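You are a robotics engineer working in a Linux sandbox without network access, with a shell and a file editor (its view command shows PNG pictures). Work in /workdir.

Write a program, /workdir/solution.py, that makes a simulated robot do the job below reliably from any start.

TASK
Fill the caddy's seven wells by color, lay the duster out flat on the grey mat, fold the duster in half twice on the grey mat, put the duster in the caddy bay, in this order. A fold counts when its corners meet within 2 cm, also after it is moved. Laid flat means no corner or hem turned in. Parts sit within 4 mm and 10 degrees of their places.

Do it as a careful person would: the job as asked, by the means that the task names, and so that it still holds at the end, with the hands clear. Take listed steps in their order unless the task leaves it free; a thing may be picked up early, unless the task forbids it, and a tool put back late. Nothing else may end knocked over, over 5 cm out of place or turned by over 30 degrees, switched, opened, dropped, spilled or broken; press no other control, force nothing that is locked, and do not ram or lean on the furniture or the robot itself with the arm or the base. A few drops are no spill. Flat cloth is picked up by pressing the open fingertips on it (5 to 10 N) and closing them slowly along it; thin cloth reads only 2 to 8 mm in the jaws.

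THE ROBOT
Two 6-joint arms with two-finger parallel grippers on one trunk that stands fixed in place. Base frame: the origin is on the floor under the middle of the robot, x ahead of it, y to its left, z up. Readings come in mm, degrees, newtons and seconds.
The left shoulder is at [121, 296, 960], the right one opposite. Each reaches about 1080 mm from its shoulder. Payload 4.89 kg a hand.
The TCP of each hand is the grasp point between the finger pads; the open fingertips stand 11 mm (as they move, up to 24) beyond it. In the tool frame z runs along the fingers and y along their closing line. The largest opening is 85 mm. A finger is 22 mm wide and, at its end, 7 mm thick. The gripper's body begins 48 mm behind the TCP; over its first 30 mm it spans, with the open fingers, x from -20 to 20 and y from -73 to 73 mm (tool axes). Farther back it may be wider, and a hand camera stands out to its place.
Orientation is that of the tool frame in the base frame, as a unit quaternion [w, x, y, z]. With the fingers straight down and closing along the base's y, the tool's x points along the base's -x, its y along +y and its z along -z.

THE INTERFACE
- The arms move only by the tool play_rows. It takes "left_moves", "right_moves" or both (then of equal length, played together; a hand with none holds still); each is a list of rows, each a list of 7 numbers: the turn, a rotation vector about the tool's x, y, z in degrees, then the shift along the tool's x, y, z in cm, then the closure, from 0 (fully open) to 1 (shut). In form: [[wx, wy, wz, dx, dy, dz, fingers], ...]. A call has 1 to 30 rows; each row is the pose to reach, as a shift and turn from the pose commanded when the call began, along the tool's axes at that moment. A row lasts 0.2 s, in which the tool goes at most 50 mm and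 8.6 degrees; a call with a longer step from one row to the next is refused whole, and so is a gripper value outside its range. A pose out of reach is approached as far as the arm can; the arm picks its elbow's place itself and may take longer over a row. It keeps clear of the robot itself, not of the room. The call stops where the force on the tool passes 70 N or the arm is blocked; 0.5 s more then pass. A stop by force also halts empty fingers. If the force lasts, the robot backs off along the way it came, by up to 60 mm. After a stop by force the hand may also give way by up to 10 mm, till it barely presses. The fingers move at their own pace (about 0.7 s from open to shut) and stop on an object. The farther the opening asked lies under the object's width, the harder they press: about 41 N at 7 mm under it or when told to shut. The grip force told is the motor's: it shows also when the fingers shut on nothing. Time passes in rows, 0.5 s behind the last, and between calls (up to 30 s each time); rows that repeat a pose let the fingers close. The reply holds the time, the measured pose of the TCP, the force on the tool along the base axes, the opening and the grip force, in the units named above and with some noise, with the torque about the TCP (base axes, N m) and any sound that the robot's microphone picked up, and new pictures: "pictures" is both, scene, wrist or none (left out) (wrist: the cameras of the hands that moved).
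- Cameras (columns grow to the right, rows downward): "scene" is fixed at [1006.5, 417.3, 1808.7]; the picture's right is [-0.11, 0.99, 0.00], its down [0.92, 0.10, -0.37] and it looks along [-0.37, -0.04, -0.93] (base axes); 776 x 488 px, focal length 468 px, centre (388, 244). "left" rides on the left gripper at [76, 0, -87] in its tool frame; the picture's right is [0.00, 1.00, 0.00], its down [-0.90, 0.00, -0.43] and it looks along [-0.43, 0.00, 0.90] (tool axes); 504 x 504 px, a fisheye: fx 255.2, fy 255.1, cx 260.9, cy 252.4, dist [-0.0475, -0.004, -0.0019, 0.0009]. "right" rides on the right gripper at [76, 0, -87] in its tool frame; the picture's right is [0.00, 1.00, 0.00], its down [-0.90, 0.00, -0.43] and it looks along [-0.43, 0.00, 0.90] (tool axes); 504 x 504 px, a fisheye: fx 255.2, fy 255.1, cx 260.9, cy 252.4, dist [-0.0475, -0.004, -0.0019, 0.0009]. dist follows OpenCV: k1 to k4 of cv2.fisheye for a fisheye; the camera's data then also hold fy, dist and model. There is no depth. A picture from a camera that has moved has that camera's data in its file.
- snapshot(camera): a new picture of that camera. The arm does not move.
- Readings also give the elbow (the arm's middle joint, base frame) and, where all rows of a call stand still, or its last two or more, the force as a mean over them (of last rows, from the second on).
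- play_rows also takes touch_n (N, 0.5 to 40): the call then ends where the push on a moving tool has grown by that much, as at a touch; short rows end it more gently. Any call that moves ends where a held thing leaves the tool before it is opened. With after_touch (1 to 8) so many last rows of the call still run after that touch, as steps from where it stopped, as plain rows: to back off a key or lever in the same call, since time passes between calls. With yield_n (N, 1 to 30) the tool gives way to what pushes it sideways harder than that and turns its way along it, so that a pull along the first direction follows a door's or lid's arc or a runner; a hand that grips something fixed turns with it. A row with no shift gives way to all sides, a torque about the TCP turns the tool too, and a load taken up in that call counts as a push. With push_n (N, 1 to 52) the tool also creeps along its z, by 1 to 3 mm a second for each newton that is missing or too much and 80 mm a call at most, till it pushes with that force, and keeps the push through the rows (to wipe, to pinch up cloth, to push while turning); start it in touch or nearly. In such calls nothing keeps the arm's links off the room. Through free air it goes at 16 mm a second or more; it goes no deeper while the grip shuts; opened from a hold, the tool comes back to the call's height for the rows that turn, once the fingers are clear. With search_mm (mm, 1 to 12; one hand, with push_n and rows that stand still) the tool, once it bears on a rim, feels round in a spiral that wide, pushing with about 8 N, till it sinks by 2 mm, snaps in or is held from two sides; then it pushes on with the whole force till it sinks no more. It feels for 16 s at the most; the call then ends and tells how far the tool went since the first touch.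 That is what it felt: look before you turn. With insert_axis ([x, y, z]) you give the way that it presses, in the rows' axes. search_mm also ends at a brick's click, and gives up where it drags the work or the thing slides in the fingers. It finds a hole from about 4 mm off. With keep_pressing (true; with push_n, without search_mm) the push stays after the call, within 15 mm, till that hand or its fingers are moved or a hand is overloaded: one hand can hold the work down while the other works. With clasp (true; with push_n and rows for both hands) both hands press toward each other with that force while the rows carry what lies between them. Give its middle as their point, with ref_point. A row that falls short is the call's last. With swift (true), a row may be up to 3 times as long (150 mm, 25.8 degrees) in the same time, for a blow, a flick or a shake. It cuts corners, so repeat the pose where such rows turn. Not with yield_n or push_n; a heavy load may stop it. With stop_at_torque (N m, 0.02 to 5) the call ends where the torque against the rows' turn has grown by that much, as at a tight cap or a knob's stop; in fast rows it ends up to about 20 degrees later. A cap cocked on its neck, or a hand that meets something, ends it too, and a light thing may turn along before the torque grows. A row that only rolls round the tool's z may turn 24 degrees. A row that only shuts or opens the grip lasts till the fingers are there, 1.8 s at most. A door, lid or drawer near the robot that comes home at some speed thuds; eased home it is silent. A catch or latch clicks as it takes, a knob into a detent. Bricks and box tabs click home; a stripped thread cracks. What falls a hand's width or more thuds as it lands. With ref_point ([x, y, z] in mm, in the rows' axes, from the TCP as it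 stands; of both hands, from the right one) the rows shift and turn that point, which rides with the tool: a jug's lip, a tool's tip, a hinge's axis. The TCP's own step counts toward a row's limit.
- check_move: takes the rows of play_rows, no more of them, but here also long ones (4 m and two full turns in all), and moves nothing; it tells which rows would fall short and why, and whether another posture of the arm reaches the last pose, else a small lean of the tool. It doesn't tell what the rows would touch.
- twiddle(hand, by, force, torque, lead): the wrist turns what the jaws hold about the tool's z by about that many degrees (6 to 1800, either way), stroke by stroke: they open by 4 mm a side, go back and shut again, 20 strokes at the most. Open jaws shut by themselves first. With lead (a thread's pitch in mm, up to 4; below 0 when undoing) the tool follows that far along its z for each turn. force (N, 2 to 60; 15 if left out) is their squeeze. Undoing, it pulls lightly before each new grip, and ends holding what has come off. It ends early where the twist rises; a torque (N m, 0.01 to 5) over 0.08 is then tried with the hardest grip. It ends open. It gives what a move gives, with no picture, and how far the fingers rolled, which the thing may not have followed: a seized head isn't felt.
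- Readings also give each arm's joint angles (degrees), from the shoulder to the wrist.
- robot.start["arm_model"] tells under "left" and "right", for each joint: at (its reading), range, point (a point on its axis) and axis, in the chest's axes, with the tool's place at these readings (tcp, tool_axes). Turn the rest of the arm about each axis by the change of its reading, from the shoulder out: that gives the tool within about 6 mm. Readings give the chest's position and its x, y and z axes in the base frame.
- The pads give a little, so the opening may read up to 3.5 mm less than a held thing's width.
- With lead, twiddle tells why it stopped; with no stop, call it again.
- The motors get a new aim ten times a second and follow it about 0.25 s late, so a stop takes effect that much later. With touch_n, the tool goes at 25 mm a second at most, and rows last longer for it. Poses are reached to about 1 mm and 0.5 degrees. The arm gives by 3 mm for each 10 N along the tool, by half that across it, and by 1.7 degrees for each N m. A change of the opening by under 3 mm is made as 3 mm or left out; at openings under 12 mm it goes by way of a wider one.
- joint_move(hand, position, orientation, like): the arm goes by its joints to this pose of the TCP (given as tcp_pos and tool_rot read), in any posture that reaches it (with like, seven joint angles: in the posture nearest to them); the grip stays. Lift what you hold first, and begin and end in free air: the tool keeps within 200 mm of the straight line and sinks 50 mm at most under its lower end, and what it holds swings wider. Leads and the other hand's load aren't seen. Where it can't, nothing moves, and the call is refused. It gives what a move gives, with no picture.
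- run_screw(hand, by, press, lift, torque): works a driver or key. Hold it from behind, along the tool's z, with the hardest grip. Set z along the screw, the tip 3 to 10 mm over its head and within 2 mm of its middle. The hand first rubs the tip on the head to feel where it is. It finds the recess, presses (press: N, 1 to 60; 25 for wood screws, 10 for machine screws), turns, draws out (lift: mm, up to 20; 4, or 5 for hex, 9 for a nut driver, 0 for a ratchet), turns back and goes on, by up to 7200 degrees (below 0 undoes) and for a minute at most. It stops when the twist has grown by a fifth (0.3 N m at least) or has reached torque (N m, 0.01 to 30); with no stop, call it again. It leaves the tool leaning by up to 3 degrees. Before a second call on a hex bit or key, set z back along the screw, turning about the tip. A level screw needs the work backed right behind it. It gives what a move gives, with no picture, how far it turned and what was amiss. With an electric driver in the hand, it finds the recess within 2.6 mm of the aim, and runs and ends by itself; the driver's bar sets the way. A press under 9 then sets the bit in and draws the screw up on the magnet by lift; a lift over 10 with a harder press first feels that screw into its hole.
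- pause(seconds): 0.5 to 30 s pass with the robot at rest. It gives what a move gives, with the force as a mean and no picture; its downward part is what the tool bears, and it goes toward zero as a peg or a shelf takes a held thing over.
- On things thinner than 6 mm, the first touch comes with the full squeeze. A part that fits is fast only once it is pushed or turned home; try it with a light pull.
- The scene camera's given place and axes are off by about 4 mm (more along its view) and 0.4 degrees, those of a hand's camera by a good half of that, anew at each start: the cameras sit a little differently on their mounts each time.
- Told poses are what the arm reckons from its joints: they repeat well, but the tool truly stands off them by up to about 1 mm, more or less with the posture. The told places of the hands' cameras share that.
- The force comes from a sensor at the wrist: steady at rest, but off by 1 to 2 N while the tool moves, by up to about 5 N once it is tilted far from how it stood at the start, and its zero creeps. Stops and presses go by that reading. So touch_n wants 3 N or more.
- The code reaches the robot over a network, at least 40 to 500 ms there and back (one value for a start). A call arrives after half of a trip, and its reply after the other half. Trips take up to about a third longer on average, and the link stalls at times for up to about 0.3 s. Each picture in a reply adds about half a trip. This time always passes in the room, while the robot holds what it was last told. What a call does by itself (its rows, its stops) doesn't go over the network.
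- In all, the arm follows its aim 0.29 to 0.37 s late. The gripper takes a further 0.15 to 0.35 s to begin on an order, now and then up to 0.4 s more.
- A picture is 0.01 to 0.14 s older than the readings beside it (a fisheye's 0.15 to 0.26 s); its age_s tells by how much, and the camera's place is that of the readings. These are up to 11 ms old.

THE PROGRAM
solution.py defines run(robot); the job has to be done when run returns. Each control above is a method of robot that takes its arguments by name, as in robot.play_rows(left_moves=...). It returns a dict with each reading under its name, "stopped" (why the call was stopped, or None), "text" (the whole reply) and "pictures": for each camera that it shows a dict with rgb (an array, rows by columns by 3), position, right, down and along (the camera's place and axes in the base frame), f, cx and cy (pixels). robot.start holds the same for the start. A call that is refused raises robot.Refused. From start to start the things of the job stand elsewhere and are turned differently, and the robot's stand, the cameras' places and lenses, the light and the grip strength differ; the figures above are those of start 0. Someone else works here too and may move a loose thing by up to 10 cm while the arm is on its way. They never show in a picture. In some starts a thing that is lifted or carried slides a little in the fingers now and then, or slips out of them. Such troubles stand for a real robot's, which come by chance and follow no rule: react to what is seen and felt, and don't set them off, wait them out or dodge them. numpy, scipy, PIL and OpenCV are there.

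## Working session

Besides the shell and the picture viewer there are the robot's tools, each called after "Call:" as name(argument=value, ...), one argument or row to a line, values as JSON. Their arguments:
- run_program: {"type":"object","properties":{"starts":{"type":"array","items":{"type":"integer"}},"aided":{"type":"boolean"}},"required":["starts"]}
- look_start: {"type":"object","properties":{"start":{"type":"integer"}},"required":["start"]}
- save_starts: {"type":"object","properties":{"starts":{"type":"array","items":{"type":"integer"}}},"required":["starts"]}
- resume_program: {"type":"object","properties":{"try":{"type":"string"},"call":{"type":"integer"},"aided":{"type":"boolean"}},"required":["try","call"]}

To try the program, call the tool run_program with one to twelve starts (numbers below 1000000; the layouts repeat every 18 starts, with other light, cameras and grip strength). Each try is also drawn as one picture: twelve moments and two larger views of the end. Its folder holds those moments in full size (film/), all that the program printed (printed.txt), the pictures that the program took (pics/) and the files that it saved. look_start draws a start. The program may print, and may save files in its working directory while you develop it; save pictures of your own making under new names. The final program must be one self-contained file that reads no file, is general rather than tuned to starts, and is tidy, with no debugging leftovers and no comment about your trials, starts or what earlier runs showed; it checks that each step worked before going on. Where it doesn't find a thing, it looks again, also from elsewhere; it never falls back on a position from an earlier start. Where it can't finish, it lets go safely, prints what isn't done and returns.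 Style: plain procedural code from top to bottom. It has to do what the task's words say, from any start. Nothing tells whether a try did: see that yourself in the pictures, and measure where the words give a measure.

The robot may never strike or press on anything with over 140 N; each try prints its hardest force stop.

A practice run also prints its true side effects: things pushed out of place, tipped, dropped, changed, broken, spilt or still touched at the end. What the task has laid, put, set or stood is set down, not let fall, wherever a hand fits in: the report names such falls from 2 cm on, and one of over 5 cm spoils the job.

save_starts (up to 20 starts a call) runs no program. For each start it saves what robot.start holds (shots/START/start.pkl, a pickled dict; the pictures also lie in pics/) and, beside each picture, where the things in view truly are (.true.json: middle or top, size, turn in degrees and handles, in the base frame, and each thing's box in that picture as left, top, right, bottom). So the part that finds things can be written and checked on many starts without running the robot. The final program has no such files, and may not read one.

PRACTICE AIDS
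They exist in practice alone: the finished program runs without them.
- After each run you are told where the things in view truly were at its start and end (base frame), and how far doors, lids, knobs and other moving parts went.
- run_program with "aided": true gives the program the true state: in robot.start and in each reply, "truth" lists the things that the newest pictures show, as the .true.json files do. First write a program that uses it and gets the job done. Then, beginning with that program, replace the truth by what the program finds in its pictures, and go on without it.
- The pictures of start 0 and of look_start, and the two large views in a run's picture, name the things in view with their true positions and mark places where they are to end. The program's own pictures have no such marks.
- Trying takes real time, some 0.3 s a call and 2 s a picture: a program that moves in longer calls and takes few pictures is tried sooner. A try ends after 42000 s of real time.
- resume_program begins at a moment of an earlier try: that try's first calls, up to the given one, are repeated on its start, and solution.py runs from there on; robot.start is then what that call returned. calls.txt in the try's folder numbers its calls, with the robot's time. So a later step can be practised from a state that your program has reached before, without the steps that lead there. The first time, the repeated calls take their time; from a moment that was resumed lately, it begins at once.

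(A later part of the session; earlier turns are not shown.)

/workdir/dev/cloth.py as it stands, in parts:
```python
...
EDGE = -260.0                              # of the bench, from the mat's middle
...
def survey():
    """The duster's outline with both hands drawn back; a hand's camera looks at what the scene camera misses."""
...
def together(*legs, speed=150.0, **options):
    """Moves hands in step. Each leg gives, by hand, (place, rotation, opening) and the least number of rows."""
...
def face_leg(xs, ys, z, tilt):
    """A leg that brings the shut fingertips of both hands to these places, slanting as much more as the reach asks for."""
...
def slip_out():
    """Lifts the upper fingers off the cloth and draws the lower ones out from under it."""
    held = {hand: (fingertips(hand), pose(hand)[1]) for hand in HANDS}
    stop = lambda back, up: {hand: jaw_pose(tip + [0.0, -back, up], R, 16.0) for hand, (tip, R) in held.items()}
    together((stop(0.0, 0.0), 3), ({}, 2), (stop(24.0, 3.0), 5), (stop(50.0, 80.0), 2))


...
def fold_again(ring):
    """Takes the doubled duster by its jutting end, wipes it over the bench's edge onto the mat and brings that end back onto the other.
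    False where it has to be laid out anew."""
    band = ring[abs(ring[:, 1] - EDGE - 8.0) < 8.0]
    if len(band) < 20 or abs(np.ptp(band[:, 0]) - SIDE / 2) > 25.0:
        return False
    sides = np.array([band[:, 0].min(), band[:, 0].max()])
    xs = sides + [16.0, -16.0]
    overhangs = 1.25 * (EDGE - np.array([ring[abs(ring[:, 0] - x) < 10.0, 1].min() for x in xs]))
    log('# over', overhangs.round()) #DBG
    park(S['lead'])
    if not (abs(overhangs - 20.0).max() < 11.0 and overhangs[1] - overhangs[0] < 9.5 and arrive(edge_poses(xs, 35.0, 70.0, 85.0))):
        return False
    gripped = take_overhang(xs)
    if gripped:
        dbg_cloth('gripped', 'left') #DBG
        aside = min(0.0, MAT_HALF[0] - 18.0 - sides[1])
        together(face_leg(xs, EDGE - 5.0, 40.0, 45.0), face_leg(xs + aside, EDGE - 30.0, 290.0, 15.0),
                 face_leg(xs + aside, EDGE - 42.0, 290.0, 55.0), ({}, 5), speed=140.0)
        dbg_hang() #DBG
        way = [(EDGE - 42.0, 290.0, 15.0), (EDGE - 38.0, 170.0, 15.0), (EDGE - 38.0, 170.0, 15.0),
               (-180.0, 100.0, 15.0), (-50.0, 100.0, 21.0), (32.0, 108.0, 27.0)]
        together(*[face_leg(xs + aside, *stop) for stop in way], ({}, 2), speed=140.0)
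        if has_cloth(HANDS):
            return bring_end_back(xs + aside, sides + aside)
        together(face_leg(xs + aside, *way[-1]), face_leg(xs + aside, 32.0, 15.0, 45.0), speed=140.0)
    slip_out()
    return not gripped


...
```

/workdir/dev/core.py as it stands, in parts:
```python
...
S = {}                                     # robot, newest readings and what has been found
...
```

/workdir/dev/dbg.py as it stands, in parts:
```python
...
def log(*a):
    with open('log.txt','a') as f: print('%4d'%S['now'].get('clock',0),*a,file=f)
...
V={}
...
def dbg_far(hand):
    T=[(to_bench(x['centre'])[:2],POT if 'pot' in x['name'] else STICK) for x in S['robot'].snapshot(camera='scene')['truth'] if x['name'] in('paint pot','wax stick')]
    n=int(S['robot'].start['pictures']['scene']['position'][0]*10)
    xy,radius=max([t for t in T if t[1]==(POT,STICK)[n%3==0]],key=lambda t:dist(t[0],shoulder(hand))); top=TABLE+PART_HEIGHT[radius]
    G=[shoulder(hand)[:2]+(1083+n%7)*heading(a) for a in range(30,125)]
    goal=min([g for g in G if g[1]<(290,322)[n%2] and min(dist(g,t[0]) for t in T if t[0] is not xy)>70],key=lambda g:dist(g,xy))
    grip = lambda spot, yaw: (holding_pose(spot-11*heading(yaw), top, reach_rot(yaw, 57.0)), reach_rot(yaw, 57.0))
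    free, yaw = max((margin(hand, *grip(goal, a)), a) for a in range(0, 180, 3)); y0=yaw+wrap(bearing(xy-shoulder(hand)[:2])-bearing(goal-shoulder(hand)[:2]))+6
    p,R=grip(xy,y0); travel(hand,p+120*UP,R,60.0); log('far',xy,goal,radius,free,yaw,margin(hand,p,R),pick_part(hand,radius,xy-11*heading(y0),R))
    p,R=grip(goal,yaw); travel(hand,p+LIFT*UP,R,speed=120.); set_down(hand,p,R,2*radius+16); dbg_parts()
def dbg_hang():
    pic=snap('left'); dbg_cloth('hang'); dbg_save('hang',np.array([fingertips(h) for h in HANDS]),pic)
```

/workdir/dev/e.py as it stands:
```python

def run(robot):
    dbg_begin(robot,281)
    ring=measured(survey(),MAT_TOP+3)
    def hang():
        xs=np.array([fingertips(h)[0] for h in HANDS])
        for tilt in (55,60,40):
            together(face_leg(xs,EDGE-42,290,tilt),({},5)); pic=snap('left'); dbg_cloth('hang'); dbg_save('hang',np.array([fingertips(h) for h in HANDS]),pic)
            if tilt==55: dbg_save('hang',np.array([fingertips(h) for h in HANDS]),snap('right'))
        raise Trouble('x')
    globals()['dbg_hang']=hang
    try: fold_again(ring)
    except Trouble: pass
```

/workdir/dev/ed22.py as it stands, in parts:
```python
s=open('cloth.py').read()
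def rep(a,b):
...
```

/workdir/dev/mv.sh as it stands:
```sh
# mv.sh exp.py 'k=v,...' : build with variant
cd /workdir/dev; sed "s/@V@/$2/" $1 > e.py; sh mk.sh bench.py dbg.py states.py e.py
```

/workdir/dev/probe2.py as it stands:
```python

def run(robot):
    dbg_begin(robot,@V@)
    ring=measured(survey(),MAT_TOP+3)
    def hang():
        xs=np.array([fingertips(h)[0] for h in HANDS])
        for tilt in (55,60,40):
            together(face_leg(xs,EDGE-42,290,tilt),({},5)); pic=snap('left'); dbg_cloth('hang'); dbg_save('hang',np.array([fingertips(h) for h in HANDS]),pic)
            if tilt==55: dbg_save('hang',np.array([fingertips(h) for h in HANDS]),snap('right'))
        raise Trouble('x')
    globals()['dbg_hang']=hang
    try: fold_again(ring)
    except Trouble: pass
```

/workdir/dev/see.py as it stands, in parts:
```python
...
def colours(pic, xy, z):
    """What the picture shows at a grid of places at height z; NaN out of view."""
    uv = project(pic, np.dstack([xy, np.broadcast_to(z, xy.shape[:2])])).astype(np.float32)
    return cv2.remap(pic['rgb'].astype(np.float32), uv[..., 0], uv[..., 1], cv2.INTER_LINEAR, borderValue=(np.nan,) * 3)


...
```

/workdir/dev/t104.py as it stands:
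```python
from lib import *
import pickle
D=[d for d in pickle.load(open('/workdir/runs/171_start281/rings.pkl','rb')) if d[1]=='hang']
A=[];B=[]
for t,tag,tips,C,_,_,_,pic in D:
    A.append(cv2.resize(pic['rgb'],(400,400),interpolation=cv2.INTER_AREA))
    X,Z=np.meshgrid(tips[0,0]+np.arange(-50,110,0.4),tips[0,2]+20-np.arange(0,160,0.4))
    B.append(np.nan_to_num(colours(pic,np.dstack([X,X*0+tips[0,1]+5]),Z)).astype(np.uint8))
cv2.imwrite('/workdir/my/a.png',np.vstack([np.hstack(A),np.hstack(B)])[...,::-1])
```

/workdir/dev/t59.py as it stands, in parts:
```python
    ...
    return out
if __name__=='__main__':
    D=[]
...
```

```bash
cd /workdir/dev; sed -i 's/ring=measured(survey(),MAT_TOP+3)/ring=measured(survey(),MAT_TOP+3)+[5.,-6.]/' probe2.py; sh mv.sh probe2.py 281; sed -i 's/171_/172_/' t104.py
```

```text
(no output)
```

Call:
resume_program(
  try="168_start281",
  call=226,
  aided=true,
)

```text
start 281: the program ran to its end; ended at 492 s after 21 calls; force stops 0; side effects: tu cloth is still touched; picture: runs/172_start281/film.png
truly, at the start (base frame, mm): paint pot middle [878.0, 428.0, 746.0], turned -40.0 degrees; paint pot middle [924.0, 493.0, 746.0], turned 109.0 degrees; paint pot middle [976.0, 416.0, 746.0], turned 28.0 degrees; wax stick middle [830.0, 451.0, 745.0], turned 123.0 degrees; wax stick middle [1029.0, 340.0, 745.0], turned 178.0 degrees; wax stick middle [796.0, 419.0, 745.0], turned 172.0 degrees; wax stick middle [864.0, 327.0, 745.0], turned -44.0 degrees; duster middle [693.0, 249.0, 733.0], its own corners [[626.0, 272.0, 721.0], [609.0, 181.0, 721.0], [793.0, 318.0, 722.0], [709.0, 378.0, 722.0]], 37% lying open; grey mat top [582.0, 547.0, 722.0], turned -45.0 degrees; caddy bay top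 [862.0, 108.0, 726.0], turned -45.0 degrees
truly, at the end (base frame, mm): paint pot middle [951.0, 294.0, 752.0], turned -52.0 degrees; paint pot middle [999.0, 246.0, 752.0], turned 91.0 degrees; paint pot middle [1047.0, 198.0, 752.0], turned 22.0 degrees; wax stick middle [901.0, 254.0, 751.0], turned 112.0 degrees; wax stick middle [936.0, 218.0, 751.0], turned 172.0 degrees; wax stick middle [972.0, 183.0, 751.0], turned 161.0 degrees; wax stick middle [1007.0, 148.0, 751.0], turned -62.0 degrees; duster middle [462.0, 252.0, 888.0], its own corners [[389.0, 291.0, 1030.0], [408.0, 277.0, 1025.0], [440.0, 297.0, 739.0], [432.0, 312.0, 745.0]], 8% lying open; grey mat top [582.0, 547.0, 722.0], turned -45.0 degrees; caddy bay top [862.0, 108.0, 726.0], turned -45.0 degrees
```

```bash
cd /workdir/dev; cat ../runs/172_start281/log.txt; python3 t104.py
```

```text
 446 TRUE survey (58,-280,-9) (80,-279,-5) (67,16,4) (56,13,2) top 30.0 open 0.49 pairs 22 all 296 w 0.0 30.5
 453 close 0.467 [284.4 144.5 296.3 145.6] [[195, -269], [194, 16], [49, 15], [50, -282]] off [-3.9  6.3]
 453 # over [22. 13.]
 471 SHORT [ 181.3 -274.6  722.8] [-2.3, 1.2, -0.1]  ["t of reach, approached as far as the arm can: row 4 (row 4: the arm would meet the robot's body; short by 14.0 mm and 0.0 degrees)"]
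 479 # faces [1.7, 2.5] 2.8
 479 TRUE gripped (59,-281,21) (82,-276,17) (71,14,4) (60,8,1) top 27.0 open 0.49 pairs 24 all 295 w 1.7 2.5
 486 TRUE hang (45,-322,304) (68,-317,300) (78,-276,19) (59,-269,27) top 304.0 open 0.09 pairs 24 all 290 w 1.7 2.5
 488 TRUE hang (44,-322,301) (68,-317,298) (83,-274,19) (62,-268,28) top 302.0 open 0.1 pairs 24 all 288 w 1.7 2.5
 491 TRUE hang (45,-317,308) (68,-314,303) (76,-277,17) (59,-273,23) top 308.0 open 0.08 pairs 24 all 295 w 1.7 2.5
```

View /workdir/my/a.png

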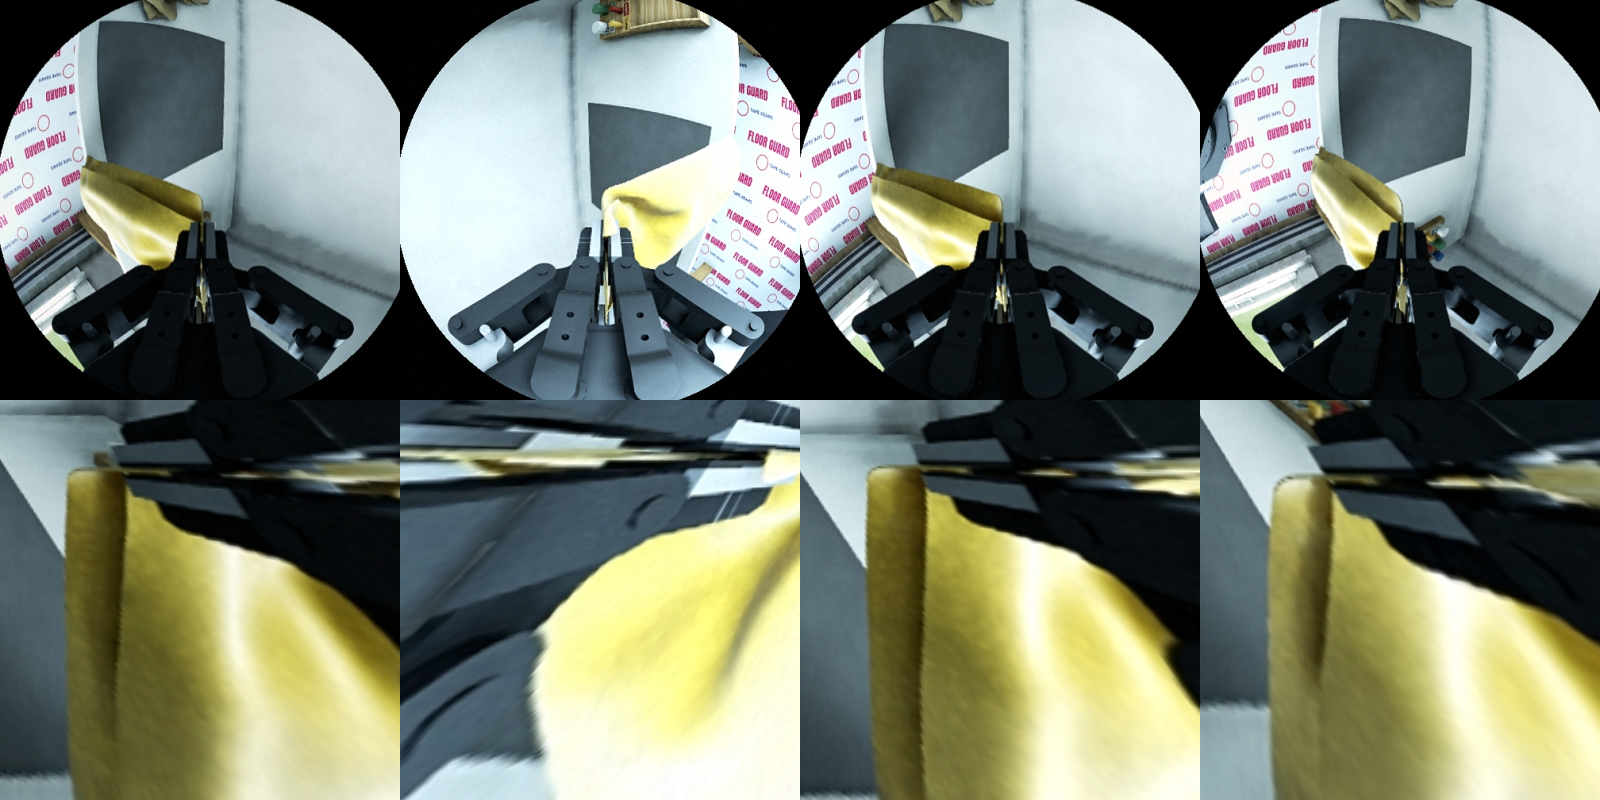

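```bash
cd /workdir/dev; cat > t105.py <<'E'
import glob,re,numpy as np
rows=[]
cs=lambda l:np.array(eval(','.join(re.findall(r'\([-\d,]+\)',l))))
for f in sorted(glob.glob('/workdir/runs/1[2-6]*/log.txt')):
    L=open(f).read().split('\n')
    for i,l in enumerate(L):
        if '# faces' in l and 'TRUE gripped' in L[i+1]:
            C=cs(L[i+1]); o=np.argsort(C[:,1])[:2]; P=cs([x for x in L[:i] if 'TRUE survey' in x][-1])
            out=[]
            for x in L[i+2:i+30]:
                if re.search('drag|lay |fold 1|lift',x): break
                m=re.search(r'TRUE (packet|stowed).* all (\d+)',x)
                if m: out.append(m[1][0]+m[2])
                m=re.search(r'TRUE survey.* all (\d+)',x)
                if m: out.append('v'+m[1])
                if '#e' in x or '#DONE' in x: out.append(x.split()[-1])
            rows.append((int(np.linalg.norm(C[o[0]]-C[o[1]])),P[o].tolist(),C[o].tolist(),l[l.index('['):l.index(']')+1],f.split('/')[3],' '.join(out)))
for r in sorted(rows,key=lambda r:-r[0])[:18]: print(*[str(x).replace(', ',',') for x in r])
E
python3 t105.py
```

```text
39 [[2,-278,-15],[-30,-274,-2]] [[3,-279,-13],[-29,-274,9]] [1.6,3.2] 156_start208 v150 v150
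34 [[-19,-280,0],[2,-253,10]] [[-18,-277,12],[4,-252,3]] [2.3,2.3] 153_start194 v35 p35 v42 p42
33 [[-21,-282,-6],[-15,-269,-17]] [[-16,-281,20],[-3,-260,-2]] [2.9,2.5] 152_start177 v30 p30 s28
29 [[87,-281,-21],[59,-282,-12]] [[90,-288,11],[63,-281,20]] [2.1,3.1] 154_start202 v31 p31 v35 p35 s15 #DONE
27 [[78,-289,-19],[57,-279,-6]] [[83,-287,26],[58,-279,19]] [1.9,2.3] 159_start224 #e6.7 v29 #e9.4 p29 v28 #e8.6 p28 v28
24 [[58,-276,4],[76,-258,-1]] [[68,-280,20],[76,-264,3]] [3.6,2.1] 145_start162 v15 p15 s16
21 [[-18,-276,-2],[-8,-261,-14]] [[-15,-278,12],[-3,-263,2]] [2.8,2.1] 154_start208 v19 p19 v19 p19 v19
20 [[-24,-274,-17],[-4,-280,8]] [[-24,-279,13],[-4,-276,11]] [2.0,2.4] 155_start201 v23 p23 s22 #DONE v22
20 [[73,-282,6],[71,-265,9]] [[84,-282,20],[73,-269,9]] [2.5,3.7] 155_start209 v30 p30 v32 p32 v29 v29
19 [[-20,-279,-11],[-10,-264,-17]] [[-17,-280,14],[-6,-267,5]] [2.3,2.3] 153_start194 v19 p19 s44 s44
19 [[-20,-276,-4],[-6,-270,-27]] [[-17,-276,10],[-2,-265,3]] [2.9,2.9] 155_start204 v55 p55 v48 p48 s31
18 [[-9,-261,-15],[-19,-277,12]] [[-3,-261,2],[-16,-248,1]] [2.3,2.1] 159_start230 #e6.0 v32 #e8.2 p32 s28 #e6.0 #DONE
17 [[-19,-273,9],[-10,-264,3]] [[-16,-276,16],[-8,-265,5]] [3.0,1.9] 145_start171 v16 p16 v20 p20 v20 p20
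16 [[-18,-277,6],[-10,-271,1]] [[-16,-277,19],[-10,-267,8]] [2.5,2.5] 152_start176 v28 p28 v33 p33 v34
14 [[59,-269,2],[64,-263,-1]] [[63,-271,11],[64,-264,-2]] [1.7,2.0] 145_start173 v164 p164 v167
14 [[73,-281,-14],[64,-272,-5]] [[78,-280,21],[66,-274,16]] [1.9,1.9] 152_start179 v21 p21 s26
14 [[-6,-280,-21],[-18,-280,-10]] [[-3,-285,15],[-17,-282,13]] [2.2,2.2] 153_start195 v16 p16 s8 s9
14 [[69,-283,-5],[64,-275,-6]] [[72,-283,20],[66,-274,11]] [2.8,3.2] 155_start198 v21 p21 v22 p22 s18
```

```bash
cd /workdir/dev; python3 - <<'E'
s=open('cloth.py').read()
s=s.replace("""        dbg_hang() #DBG
""","""        dbg_hang() #DBG
        if S['now']['clock'] < V.get('quick', 0): #DBG
            together(*[face_leg(xs + aside, *stop) for stop in ((EDGE - 30.0, 290.0, 15.0), (40.0, 285.0, 15.0), (0.0, 200.0, 15.0), (-120.0, 90.0, 15.0), (-200.0, 25.0, 40.0), (-215.0, 11.0, 45.0))], speed=140.0); slip_out(); return False #DBG
""").replace("face_leg(xs + aside, EDGE - 42.0, 290.0, 55.0), ({}, 5)","face_leg(xs + aside, EDGE - 42.0, 290.0, 58.0), ({}, 5)")
open('cloth.py','w').write(s)
E
sh mv.sh job.py 'until=1100,wells=0,quick=700'
```

```text
(no output)
```

Call:
run_program(
  starts=[292,293,294,295,296,297,298,299,300,301,302,305],
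  aided=true,
)

```text
start 292: the program ran to its end; ended at 1110 s after 396 calls; force stops 0; side effects: none; picture: runs/173_start292/film.png
truly, at the start (base frame, mm): paint pot middle [943.0, 477.0, 746.0], turned 171.0 degrees; paint pot middle [767.0, 414.0, 746.0], turned -110.0 degrees; paint pot middle [876.0, 512.0, 746.0], turned -42.0 degrees; wax stick middle [897.0, 418.0, 745.0], turned -79.0 degrees; wax stick middle [1024.0, 444.0, 745.0], turned -57.0 degrees; wax stick middle [818.0, 451.0, 745.0], turned 143.0 degrees; wax stick middle [993.0, 343.0, 745.0], turned 149.0 degrees; duster middle [702.0, 254.0, 734.0], its own corners [[618.0, 275.0, 721.0], [609.0, 188.0, 721.0], [796.0, 315.0, 721.0], [699.0, 381.0, 728.0]], 37% lying open; grey mat top [582.0, 547.0, 722.0], turned -45.0 degrees; caddy bay top [862.0, 108.0, 726.0], turned -45.0 degrees; work shorts middle [310.0, 776.0, 746.0], its own corners (two of the hem, then the upper outer ends) [[384.0, 811.0, 721.0], [265.0, 680.0, 721.0], [314.0, 787.0, 741.0], [342.0, 773.0, 748.0]], the middle of its top edge [389.0, 799.0, 744.0], 21% lying open
truly, at the end (base frame, mm): paint pot middle [943.0, 477.0, 746.0], turned 171.0 degrees; paint pot middle [767.0, 414.0, 746.0], turned -110.0 degrees; paint pot middle [876.0, 512.0, 746.0], turned -42.0 degrees; wax stick middle [897.0, 418.0, 745.0], turned -79.0 degrees; wax stick middle [1024.0, 444.0, 745.0], turned -57.0 degrees; wax stick middle [818.0, 451.0, 745.0], turned 143.0 degrees; wax stick middle [993.0, 343.0, 745.0], turned 149.0 degrees; duster middle [543.0, 510.0, 723.0], its own corners [[567.0, 303.0, 723.0], [365.0, 500.0, 737.0], [515.0, 718.0, 726.0], [749.0, 536.0, 723.0]],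 98% lying open; grey mat top [582.0, 547.0, 722.0], turned -45.0 degrees; caddy bay top [862.0, 108.0, 726.0], turned -45.0 degrees; folded work shorts middle [71.0, 1007.0, 744.0], turned -44.0 degrees; folded work shorts middle [63.0, 1006.0, 728.0], turned -46.0 degrees; work shorts middle [310.0, 776.0, 746.0], its own corners (two of the hem, then the upper outer ends) [[384.0, 811.0, 721.0], [265.0, 680.0, 721.0], [314.0, 787.0, 741.0], [342.0, 773.0, 748.0]], the middle of its top edge [389.0, 799.0, 744.0], 21% lying open
Not done: laying the duster flat, folding it twice and putting it in the bay (the duster does not lie flat)

start 293: the program ran to its end; ended at 1187 s after 450 calls; force stops 0; side effects: none; picture: runs/173_start293/film.png
truly, at the start (base frame, mm): paint pot middle [936.0, 420.0, 746.0], turned 73.0 degrees; paint pot middle [863.0, 345.0, 746.0], turned -86.0 degrees; paint pot middle [847.0, 467.0, 746.0], turned -79.0 degrees; wax stick middle [1041.0, 483.0, 745.0], turned 9.0 degrees; wax stick middle [928.0, 497.0, 745.0], turned 20.0 degrees; wax stick middle [898.0, 585.0, 745.0], turned -138.0 degrees; wax stick middle [793.0, 375.0, 745.0], turned -44.0 degrees; duster middle [707.0, 240.0, 736.0], its own corners [[630.0, 251.0, 721.0], [630.0, 160.0, 721.0], [795.0, 314.0, 721.0], [693.0, 366.0, 722.0]], 36% lying open; grey mat top [582.0, 547.0, 722.0], turned -45.0 degrees; caddy bay top [862.0, 108.0, 726.0], turned -45.0 degrees; work shorts middle [310.0, 776.0, 746.0], its own corners (two of the hem, then the upper outer ends) [[384.0, 811.0, 721.0], [265.0, 680.0, 721.0], [314.0, 787.0, 741.0], [342.0, 773.0, 748.0]], the middle of its top edge [389.0, 798.0, 744.0], 21% lying open
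truly, at the end (base frame, mm): paint pot middle [936.0, 420.0, 746.0], turned 73.0 degrees; paint pot middle [863.0, 345.0, 746.0], turned -86.0 degrees; paint pot middle [847.0, 467.0, 746.0], turned -79.0 degrees; wax stick middle [1041.0, 483.0, 745.0], turned 9.0 degrees; wax stick middle [928.0, 497.0, 745.0], turned 20.0 degrees; wax stick middle [898.0, 585.0, 745.0], turned -138.0 degrees; wax stick middle [793.0, 375.0, 745.0], turned -44.0 degrees; duster middle [569.0, 384.0, 727.0], its own corners [[468.0, 391.0, 733.0], [478.0, 400.0, 723.0], [474.0, 385.0, 726.0], [469.0, 393.0, 731.0]], 26% lying open; grey mat top [582.0, 547.0, 722.0], turned -45.0 degrees; caddy bay top [862.0, 108.0, 726.0], turned -45.0 degrees; folded work shorts middle [71.0, 1007.0, 744.0], turned -44.0 degrees; folded work shorts middle [63.0, 1006.0, 728.0], turned -46.0 degrees; work shorts middle [310.0, 776.0, 746.0], its own corners (two of the hem, then the upper outer ends) [[384.0, 811.0, 721.0], [265.0, 680.0, 721.0], [314.0, 787.0, 741.0], [342.0, 773.0, 748.0]], the middle of its top edge [389.0, 798.0, 744.0], 21% lying open
Not done: laying the duster flat, folding it twice and putting it in the bay (the duster does not lie flat)

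start 294: the program ran to its end; ended at 888 s after 339 calls; force stops 0; side effects: none; picture: runs/173_start294/film.png
truly, at the start (base frame, mm): paint pot middle [918.0, -287.0, 746.0], turned 0.0 degrees; paint pot middle [859.0, -245.0, 746.0], turned -91.0 degrees; paint pot middle [976.0, -399.0, 746.0], turned 124.0 degrees; wax stick middle [851.0, -353.0, 745.0], turned -121.0 degrees; wax stick middle [915.0, -385.0, 745.0], turned 36.0 degrees; wax stick middle [990.0, -343.0, 745.0], turned 77.0 degrees; wax stick middle [832.0, -303.0, 745.0], turned -73.0 degrees; duster middle [671.0, -317.0, 735.0], its own corners [[634.0, -251.0, 721.0], [564.0, -301.0, 721.0], [776.0, -351.0, 721.0], [789.0, -227.0, 722.0]], 37% lying open; grey mat top [798.0, -25.0, 722.0], turned -90.0 degrees; caddy bay top [686.0, -533.0, 726.0], turned -90.0 degrees; work shorts middle [768.0, 330.0, 746.0], its own corners (two of the hem, then the upper outer ends) [[845.0, 302.0, 721.0], [668.0, 294.0, 721.0], [779.0, 334.0, 741.0], [789.0, 305.0, 748.0]], the middle of its top edge [840.0, 289.0, 744.0], 21% lying open; touch-up caddy middle [748.0, -533.0, 738.0], turned -90.0 degrees
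truly, at the end (base frame, mm): paint pot middle [918.0, -287.0, 746.0], turned 0.0 degrees; paint pot middle [859.0, -245.0, 746.0], turned -91.0 degrees; paint pot middle [976.0, -399.0, 746.0], turned 124.0 degrees; wax stick middle [851.0, -353.0, 745.0], turned -121.0 degrees; wax stick middle [915.0, -385.0, 745.0], turned 36.0 degrees; wax stick middle [990.0, -343.0, 745.0], turned 77.0 degrees; wax stick middle [832.0, -303.0, 745.0], turned -73.0 degrees; duster middle [693.0, -534.0, 729.0], its own corners [[762.0, -465.0, 727.0], [764.0, -467.0, 727.0], [764.0, -463.0, 729.0], [764.0, -462.0, 728.0]], 27% lying open; grey mat top [798.0, -25.0, 722.0], turned -90.0 degrees; caddy bay top [686.0, -533.0, 726.0], turned -90.0 degrees

start 295: the program ran to its end; ended at 857 s after 337 calls; force stops 0; side effects: none; picture: runs/173_start295/film.png
truly, at the start (base frame, mm): paint pot middle [1065.0, -389.0, 746.0], turned -119.0 degrees; paint pot middle [873.0, -339.0, 746.0], turned -111.0 degrees; paint pot middle [923.0, -250.0, 746.0], turned -110.0 degrees; wax stick middle [970.0, -359.0, 745.0], turned -23.0 degrees; wax stick middle [861.0, -268.0, 745.0], turned -41.0 degrees; wax stick middle [998.0, -273.0, 745.0], turned -60.0 degrees; wax stick middle [943.0, -404.0, 745.0], turned -59.0 degrees; duster middle [674.0, -317.0, 735.0], its own corners [[637.0, -254.0, 721.0], [563.0, -313.0, 721.0], [805.0, -355.0, 721.0], [771.0, -225.0, 726.0]], 34% lying open; grey mat top [798.0, -25.0, 722.0], turned -90.0 degrees; caddy bay top [686.0, -533.0, 726.0], turned -90.0 degrees; touch-up caddy middle [748.0, -533.0, 738.0], turned -90.0 degrees
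truly, at the end (base frame, mm): paint pot middle [1065.0, -389.0, 746.0], turned -119.0 degrees; paint pot middle [873.0, -339.0, 746.0], turned -111.0 degrees; paint pot middle [923.0, -250.0, 746.0], turned -110.0 degrees; wax stick middle [970.0, -359.0, 745.0], turned -23.0 degrees; wax stick middle [861.0, -268.0, 745.0], turned -41.0 degrees; wax stick middle [998.0, -273.0, 745.0], turned -60.0 degrees; wax stick middle [943.0, -404.0, 745.0], turned -59.0 degrees; duster middle [689.0, -531.0, 729.0], its own corners [[762.0, -465.0, 727.0], [756.0, -463.0, 728.0], [758.0, -459.0, 729.0], [759.0, -461.0, 730.0]], 26% lying open; grey mat top [798.0, -25.0, 722.0], turned -90.0 degrees; caddy bay top [686.0, -533.0, 726.0], turned -90.0 degrees

start 296: the program ran to its end; ended at 1149 s after 450 calls; force stops 0; side effects: none; picture: runs/173_start296/film.png
truly, at the start (base frame, mm): paint pot middle [954.0, 484.0, 746.0], turned 107.0 degrees; paint pot middle [877.0, 432.0, 746.0], turned 144.0 degrees; paint pot middle [829.0, 476.0, 746.0], turned -65.0 degrees; wax stick middle [841.0, 364.0, 745.0], turned 125.0 degrees; wax stick middle [800.0, 432.0, 745.0], turned -42.0 degrees; wax stick middle [1023.0, 472.0, 745.0], turned 164.0 degrees; wax stick middle [812.0, 393.0, 745.0], turned -44.0 degrees; duster middle [708.0, 234.0, 736.0], its own corners [[627.0, 238.0, 721.0], [631.0, 159.0, 721.0], [794.0, 302.0, 721.0], [736.0, 354.0, 722.0]], 32% lying open; grey mat top [582.0, 547.0, 722.0], turned -45.0 degrees; caddy bay top [862.0, 108.0, 726.0], turned -45.0 degrees; work shorts middle [310.0, 776.0, 746.0], its own corners (two of the hem, then the upper outer ends) [[384.0, 811.0, 721.0], [265.0, 680.0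, 721.0], [314.0, 787.0, 741.0], [342.0, 773.0, 748.0]], the middle of its top edge [389.0, 798.0, 744.0], 21% lying open
truly, at the end (base frame, mm): paint pot middle [954.0, 484.0, 746.0], turned 107.0 degrees; paint pot middle [877.0, 432.0, 746.0], turned 144.0 degrees; paint pot middle [829.0, 476.0, 746.0], turned -65.0 degrees; wax stick middle [841.0, 364.0, 745.0], turned 125.0 degrees; wax stick middle [800.0, 432.0, 745.0], turned -42.0 degrees; wax stick middle [1023.0, 472.0, 745.0], turned 164.0 degrees; wax stick middle [812.0, 393.0, 745.0], turned -44.0 degrees; duster middle [569.0, 518.0, 723.0], its own corners [[618.0, 317.0, 723.0], [767.0, 567.0, 734.0], [518.0, 716.0, 730.0], [366.0, 474.0, 723.0]], 99% lying open; grey mat top [582.0, 547.0, 722.0], turned -45.0 degrees; caddy bay top [862.0, 108.0, 726.0], turned -45.0 degrees; folded work shorts middle [71.0, 1007.0, 744.0], turned -44.0 degrees; folded work shorts middle [63.0, 1006.0, 728.0], turned -46.0 degrees; work shorts middle [310.0, 776.0, 746.0], its own corners (two of the hem, then the upper outer ends) [[384.0, 811.0, 721.0], [265.0, 680.0, 721.0], [314.0, 787.0, 741.0], [342.0, 773.0, 748.0]], the middle of its top edge [389.0, 798.0, 744.0], 21% lying open
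Not done: laying the duster flat, folding it twice and putting it in the bay (the duster does not lie flat)

start 297: the program ran to its end; ended at 1121 s after 360 calls; force stops 0; side effects: none; picture: runs/173_start297/film.png
truly, at the start (base frame, mm): paint pot middle [837.0, -380.0, 746.0], turned 84.0 degrees; paint pot middle [1025.0, -562.0, 746.0], turned 155.0 degrees; paint pot middle [904.0, -407.0, 746.0], turned 91.0 degrees; wax stick middle [984.0, -450.0, 745.0], turned -4.0 degrees; wax stick middle [886.0, -360.0, 745.0], turned -100.0 degrees; wax stick middle [1026.0, -389.0, 745.0], turned -118.0 degrees; wax stick middle [878.0, -458.0, 745.0], turned -95.0 degrees; duster middle [693.0, -421.0, 735.0], its own corners [[646.0, -349.0, 721.0], [598.0, -427.0, 720.0], [822.0, -448.0, 721.0], [801.0, -345.0, 722.0]], 34% lying open; grey mat top [798.0, -125.0, 722.0], turned -90.0 degrees; caddy bay top [686.0, -633.0, 726.0], turned -90.0 degrees; work shorts middle [768.0, 230.0, 746.0], its own corners (two of the hem, then the upper outer ends) [[845.0, 202.0, 721.0], [668.0, 194.0, 721.0], [779.0, 234.0, 741.0], [789.0, 205.0, 748.0]], the middle of its top edge [840.0, 189.0, 744.0], 21% lying open
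truly, at the end (base frame, mm): paint pot middle [837.0, -380.0, 746.0], turned 84.0 degrees; paint pot middle [1025.0, -562.0, 746.0], turned 155.0 degrees; paint pot middle [904.0, -407.0, 746.0], turned 91.0 degrees; wax stick middle [984.0, -450.0, 745.0], turned -4.0 degrees; wax stick middle [886.0, -360.0, 745.0], turned -100.0 degrees; wax stick middle [1026.0, -389.0, 745.0], turned -118.0 degrees; wax stick middle [878.0, -458.0, 745.0], turned -95.0 degrees; duster middle [662.0, -185.0, 726.0], its own corners [[595.0, -105.0, 726.0], [596.0, -113.0, 725.0], [596.0, -119.0, 723.0], [605.0, -110.0, 723.0]], 26% lying open; grey mat top [798.0, -125.0, 722.0], turned -90.0 degrees; caddy bay top [686.0, -633.0, 726.0], turned -90.0 degrees
Not done: laying the duster flat, folding it twice and putting it in the bay (the duster does not lie flat)

start 298: the program ran to its end; ended at 850 s after 339 calls; force stops 0; side effects: none; picture: runs/173_start298/film.png
truly, at the start (base frame, mm): paint pot middle [1065.0, -381.0, 746.0], turned 90.0 degrees; paint pot middle [1067.0, -164.0, 746.0], turned -118.0 degrees; paint pot middle [944.0, -281.0, 746.0], turned -90.0 degrees; wax stick middle [845.0, -281.0, 745.0], turned -37.0 degrees; wax stick middle [864.0, -209.0, 745.0], turned -16.0 degrees; wax stick middle [821.0, -357.0, 745.0], turned 4.0 degrees; wax stick middle [968.0, -348.0, 745.0], turned -57.0 degrees; duster middle [652.0, -273.0, 734.0], its own corners [[615.0, -212.0, 721.0], [559.0, -262.0, 720.0], [769.0, -301.0, 721.0], [726.0, -175.0, 721.0]], 34% lying open; grey mat top [798.0, 25.0, 722.0], turned -90.0 degrees; caddy bay top [686.0, -483.0, 726.0], turned -90.0 degrees; touch-up caddy middle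 [748.0, -483.0, 738.0], turned -90.0 degrees
truly, at the end (base frame, mm): paint pot middle [1065.0, -381.0, 746.0], turned 90.0 degrees; paint pot middle [1067.0, -164.0, 746.0], turned -118.0 degrees; paint pot middle [944.0, -281.0, 746.0], turned -90.0 degrees; wax stick middle [845.0, -281.0, 745.0], turned -37.0 degrees; wax stick middle [864.0, -209.0, 745.0], turned -16.0 degrees; wax stick middle [821.0, -357.0, 745.0], turned 4.0 degrees; wax stick middle [968.0, -348.0, 745.0], turned -57.0 degrees; duster middle [692.0, -481.0, 729.0], its own corners [[766.0, -414.0, 734.0], [764.0, -413.0, 733.0], [759.0, -411.0, 728.0], [763.0, -415.0, 727.0]], 26% lying open; grey mat top [798.0, 25.0, 722.0], turned -90.0 degrees; caddy bay top [686.0, -483.0, 726.0], turned -90.0 degrees; touch-up caddy middle [748.0, -483.0, 738.0], turned -90.0 degrees

start 299: the program ran to its end; ended at 860 s after 323 calls; force stops 0; side effects: none; picture: runs/173_start299/film.png
truly, at the start (base frame, mm): paint pot middle [878.0, 428.0, 746.0], turned -40.0 degrees; paint pot middle [924.0, 493.0, 746.0], turned 109.0 degrees; paint pot middle [976.0, 416.0, 746.0], turned 28.0 degrees; wax stick middle [830.0, 451.0, 745.0], turned 123.0 degrees; wax stick middle [1029.0, 340.0, 745.0], turned 178.0 degrees; wax stick middle [796.0, 419.0, 745.0], turned 172.0 degrees; wax stick middle [864.0, 327.0, 745.0], turned -44.0 degrees; duster middle [693.0, 249.0, 733.0], its own corners [[626.0, 272.0, 721.0], [609.0, 181.0, 721.0], [793.0, 318.0, 722.0], [709.0, 378.0, 722.0]], 37% lying open; grey mat top [582.0, 547.0, 722.0], turned -45.0 degrees; caddy bay top [862.0, 108.0, 726.0], turned -45.0 degrees; work shorts middle [310.0, 776.0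, 746.0], its own corners (two of the hem, then the upper outer ends) [[384.0, 811.0, 721.0], [265.0, 680.0, 721.0], [314.0, 787.0, 741.0], [342.0, 773.0, 748.0]], the middle of its top edge [389.0, 798.0, 744.0], 21% lying open
truly, at the end (base frame, mm): paint pot middle [878.0, 428.0, 746.0], turned -40.0 degrees; paint pot middle [924.0, 493.0, 746.0], turned 109.0 degrees; paint pot middle [976.0, 416.0, 746.0], turned 28.0 degrees; wax stick middle [830.0, 451.0, 745.0], turned 123.0 degrees; wax stick middle [1029.0, 340.0, 745.0], turned 178.0 degrees; wax stick middle [796.0, 419.0, 745.0], turned 172.0 degrees; wax stick middle [864.0, 327.0, 745.0], turned -44.0 degrees; duster middle [865.0, 112.0, 729.0], its own corners [[871.0, 214.0, 733.0], [867.0, 213.0, 733.0], [862.0, 210.0, 727.0], [867.0, 210.0, 727.0]], 27% lying open; grey mat top [582.0, 547.0, 722.0], turned -45.0 degrees; caddy bay top [862.0, 108.0, 726.0], turned -45.0 degrees; folded work shorts middle [71.0, 1007.0, 744.0], turned -44.0 degrees; folded work shorts middle [63.0, 1006.0, 728.0], turned -46.0 degrees; work shorts middle [310.0, 776.0, 746.0], its own corners (two of the hem, then the upper outer ends) [[384.0, 811.0, 721.0], [265.0, 680.0, 721.0], [314.0, 787.0, 741.0], [342.0, 773.0, 748.0]], the middle of its top edge [389.0, 798.0, 744.0], 21% lying open

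start 300: the program ran to its end; ended at 1147 s after 443 calls; force stops 0; side effects: none; picture: runs/173_start300/film.png
truly, at the start (base frame, mm): paint pot middle [1041.0, -430.0, 746.0], turned -14.0 degrees; paint pot middle [967.0, -417.0, 746.0], turned 100.0 degrees; paint pot middle [966.0, -337.0, 746.0], turned -107.0 degrees; wax stick middle [985.0, -276.0, 745.0], turned -5.0 degrees; wax stick middle [842.0, -351.0, 745.0], turned -118.0 degrees; wax stick middle [900.0, -353.0, 745.0], turned 67.0 degrees; wax stick middle [842.0, -272.0, 745.0], turned -175.0 degrees; duster middle [660.0, -335.0, 734.0], its own corners [[606.0, -266.0, 721.0], [552.0, -324.0, 721.0], [777.0, -352.0, 722.0], [774.0, -263.0, 722.0]], 36% lying open; grey mat top [798.0, -25.0, 722.0], turned -90.0 degrees; caddy bay top [686.0, -533.0, 726.0], turned -90.0 degrees; touch-up caddy middle [748.0, -533.0, 738.0], turned -90.0 degrees
truly, at the end (base frame, mm): paint pot middle [1041.0, -430.0, 746.0], turned -14.0 degrees; paint pot middle [967.0, -417.0, 746.0], turned 100.0 degrees; paint pot middle [966.0, -337.0, 746.0], turned -107.0 degrees; wax stick middle [985.0, -276.0, 745.0], turned -5.0 degrees; wax stick middle [842.0, -351.0, 745.0], turned -118.0 degrees; wax stick middle [900.0, -353.0, 745.0], turned 67.0 degrees; wax stick middle [842.0, -272.0, 745.0], turned -175.0 degrees; duster middle [668.0, -76.0, 724.0], its own corners [[815.0, -6.0, 723.0], [815.0, -2.0, 723.0], [521.0, -8.0, 713.0], [525.0, -21.0, 709.0]], 50% lying open; grey mat top [798.0, -25.0, 722.0], turned -90.0 degrees; caddy bay top [686.0, -533.0, 726.0], turned -90.0 degrees
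Not done: laying the duster flat, folding it twice and putting it in the bay (the duster does not lie flat)

start 301: the program ran to its end; ended at 1156 s after 403 calls; force stops 1, the hardest at 82 N; side effects: none; picture: runs/173_start301/film.png
truly, at the start (base frame, mm): paint pot middle [918.0, 485.0, 746.0], turned 63.0 degrees; paint pot middle [1021.0, 385.0, 746.0], turned 161.0 degrees; paint pot middle [913.0, 379.0, 746.0], turned 136.0 degrees; wax stick middle [815.0, 363.0, 745.0], turned -50.0 degrees; wax stick middle [863.0, 449.0, 745.0], turned 92.0 degrees; wax stick middle [769.0, 385.0, 745.0], turned -51.0 degrees; wax stick middle [809.0, 424.0, 745.0], turned -178.0 degrees; duster middle [693.0, 235.0, 735.0], its own corners [[622.0, 258.0, 721.0], [614.0, 168.0, 720.0], [805.0, 282.0, 722.0], [725.0, 358.0, 722.0]], 35% lying open; grey mat top [582.0, 547.0, 722.0], turned -45.0 degrees; caddy bay top [862.0, 108.0, 726.0], turned -45.0 degrees
truly, at the end (base frame, mm): paint pot middle [918.0, 485.0, 746.0], turned 63.0 degrees; paint pot middle [1021.0, 385.0, 746.0], turned 161.0 degrees; paint pot middle [913.0, 379.0, 746.0], turned 136.0 degrees; wax stick middle [815.0, 363.0, 745.0], turned -50.0 degrees; wax stick middle [863.0, 449.0, 745.0], turned 92.0 degrees; wax stick middle [769.0, 385.0, 745.0], turned -51.0 degrees; wax stick middle [809.0, 424.0, 745.0], turned -178.0 degrees; duster middle [864.0, 110.0, 729.0], its own corners [[861.0, 211.0, 733.0], [858.0, 211.0, 733.0], [860.0, 209.0, 728.0], [863.0, 205.0, 727.0]], 26% lying open; grey mat top [582.0, 547.0, 722.0], turned -45.0 degrees; caddy bay top [862.0, 108.0, 726.0], turned -45.0 degrees; folded work shorts middle [71.0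, 1007.0, 744.0], turned -44.0 degrees; folded work shorts middle [63.0, 1006.0, 728.0], turned -46.0 degrees; work shorts middle [310.0, 776.0, 746.0], its own corners (two of the hem, then the upper outer ends) [[384.0, 811.0, 721.0], [265.0, 680.0, 721.0], [314.0, 787.0, 741.0], [342.0, 773.0, 748.0]], the middle of its top edge [389.0, 798.0, 744.0], 21% lying open

start 302: the program ran to its end; ended at 1171 s after 450 calls; force stops 0; side effects: none; picture: runs/173_start302/film.png
truly, at the start (base frame, mm): paint pot middle [988.0, -287.0, 746.0], turned 8.0 degrees; paint pot middle [1055.0, -306.0, 746.0], turned -9.0 degrees; paint pot middle [923.0, -250.0, 746.0], turned -110.0 degrees; wax stick middle [827.0, -295.0, 745.0], turned -34.0 degrees; wax stick middle [942.0, -407.0, 745.0], turned 156.0 degrees; wax stick middle [900.0, -335.0, 745.0], turned -41.0 degrees; wax stick middle [866.0, -264.0, 745.0], turned -91.0 degrees; duster middle [675.0, -315.0, 734.0], its own corners [[666.0, -255.0, 721.0], [585.0, -308.0, 720.0], [796.0, -339.0, 721.0], [762.0, -219.0, 725.0]], 34% lying open; grey mat top [798.0, -25.0, 722.0], turned -90.0 degrees; caddy bay top [686.0, -533.0, 726.0], turned -90.0 degrees; touch-up caddy middle [748.0, -533.0, 738.0], turned -90.0 degrees; work shorts middle [768.0, 330.0, 746.0], its own corners (two of the hem, then the upper outer ends) [[845.0, 302.0, 721.0], [668.0, 294.0, 721.0], [779.0, 334.0, 741.0], [789.0, 305.0, 748.0]], the middle of its top edge [840.0, 289.0, 744.0], 21% lying open
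truly, at the end (base frame, mm): paint pot middle [988.0, -287.0, 746.0], turned 8.0 degrees; paint pot middle [1055.0, -306.0, 746.0], turned -9.0 degrees; paint pot middle [923.0, -250.0, 746.0], turned -110.0 degrees; wax stick middle [827.0, -295.0, 745.0], turned -34.0 degrees; wax stick middle [942.0, -407.0, 745.0], turned 156.0 degrees; wax stick middle [900.0, -335.0, 745.0], turned -41.0 degrees; wax stick middle [866.0, -264.0, 745.0], turned -91.0 degrees; duster middle [771.0, -24.0, 724.0], its own corners [[925.0, 115.0, 724.0], [919.0, -163.0, 734.0], [624.0, -168.0, 732.0], [629.0, 118.0, 723.0]], 97% lying open; grey mat top [798.0, -25.0, 722.0], turned -90.0 degrees; caddy bay top [686.0, -533.0, 726.0], turned -90.0 degrees; touch-up caddy middle [748.0, -533.0, 738.0], turned -90.0 degrees
Not done: laying the duster flat, folding it twice and putting it in the bay (the duster does not lie flat)

start 305: the program ran to its end; ended at 1149 s after 429 calls; force stops 0; side effects: none; picture: runs/173_start305/film.png
truly, at the start (base frame, mm): paint pot middle [833.0, 389.0, 746.0], turned -99.0 degrees; paint pot middle [912.0, 368.0, 746.0], turned 2.0 degrees; paint pot middle [917.0, 500.0, 746.0], turned -123.0 degrees; wax stick middle [863.0, 464.0, 745.0], turned -153.0 degrees; wax stick middle [904.0, 440.0, 745.0], turned -104.0 degrees; wax stick middle [1037.0, 457.0, 745.0], turned 47.0 degrees; wax stick middle [991.0, 475.0, 745.0], turned 53.0 degrees; duster middle [696.0, 246.0, 734.0], its own corners [[641.0, 277.0, 721.0], [607.0, 188.0, 721.0], [794.0, 305.0, 722.0], [713.0, 374.0, 722.0]], 35% lying open; grey mat top [582.0, 547.0, 722.0], turned -45.0 degrees; caddy bay top [862.0, 108.0, 726.0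], turned -45.0 degrees; work shorts middle [310.0, 776.0, 746.0], its own corners (two of the hem, then the upper outer ends) [[384.0, 811.0, 721.0], [265.0, 680.0, 721.0], [314.0, 787.0, 741.0], [342.0, 773.0, 748.0]], the middle of its top edge [389.0, 798.0, 744.0], 21% lying open
truly, at the end (base frame, mm): paint pot middle [833.0, 389.0, 746.0], turned -99.0 degrees; paint pot middle [912.0, 368.0, 746.0], turned 2.0 degrees; paint pot middle [917.0, 500.0, 746.0], turned -123.0 degrees; wax stick middle [863.0, 464.0, 745.0], turned -153.0 degrees; wax stick middle [904.0, 440.0, 745.0], turned -104.0 degrees; wax stick middle [1037.0, 457.0, 745.0], turned 47.0 degrees; wax stick middle [991.0, 475.0, 745.0], turned 53.0 degrees; duster middle [543.0, 515.0, 725.0], its own corners [[588.0, 321.0, 726.0], [734.0, 575.0, 723.0], [555.0, 666.0, 726.0], [419.0, 459.0, 741.0]], 81% lying open; grey mat top [582.0, 547.0, 722.0], turned -45.0 degrees; caddy bay top [862.0, 108.0, 726.0], turned -45.0 degrees; folded work shorts middle [71.0, 1007.0, 744.0], turned -44.0 degrees; folded work shorts middle [63.0, 1006.0, 728.0], turned -46.0 degrees; work shorts middle [310.0, 776.0, 746.0], its own corners (two of the hem, then the upper outer ends) [[384.0, 811.0, 721.0], [265.0, 680.0, 721.0], [314.0, 787.0, 741.0], [342.0, 773.0, 748.0]], the middle of its top edge [389.0, 798.0, 744.0], 21% lying open
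Not done: laying the duster flat, folding it twice and putting it in the bay (the duster does not lie flat)
```

```bash
cd /workdir/dev; cat > t106.py <<'E'
from lib import *
import pickle
def hangs(runs):
    out=[]
    for r in runs:
        for f in sorted(glob.glob('/workdir/runs/%s_*/rings.pkl'%r)):
            for t,tag,tips,C,_,_,_,pic in pickle.load(open(f,'rb')):
                if tag=='hang' and C is not None and pic['position'][0]<tips[0,0]:
                    a,b=C[np.argsort(-C[:,2])[:2]]; out.append((f.split('/')[3][-3:],int(t),tips,a-tips[0],b-tips[0],pic))
    return sorted(out,key=lambda o:-np.linalg.norm(o[3]-o[4]))
if __name__=='__main__':
    B=[]
    for s,t,tips,a,b,pic in hangs(sys.argv[1:]):
        X,Z=np.meshgrid(tips[0,0]+np.arange(-40,56,0.5),tips[0,2]+25-np.arange(0,96,0.5))
        im=np.nan_to_num(colours(pic,np.dstack([X,X*0+tips[0,1]+5]),Z)).astype(np.uint8)
        for k,x in enumerate(('%s %d: %d'%(s,t,np.linalg.norm(a-b)),'%d,%d,%d / %d,%d,%d'%(*a,*b))): cv2.putText(im,x,(2,12+172*k),0,0.42,(255,0,255),1)
        B.append(im)
    B+=[B[0]*0]*(-len(B)%9); cv2.imwrite('/workdir/my/a.png',np.vstack([np.hstack(B[i:i+9]) for i in range(0,len(B),9)])[...,::-1])
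E
python3 t106.py 173
```

```text
(no output)
```

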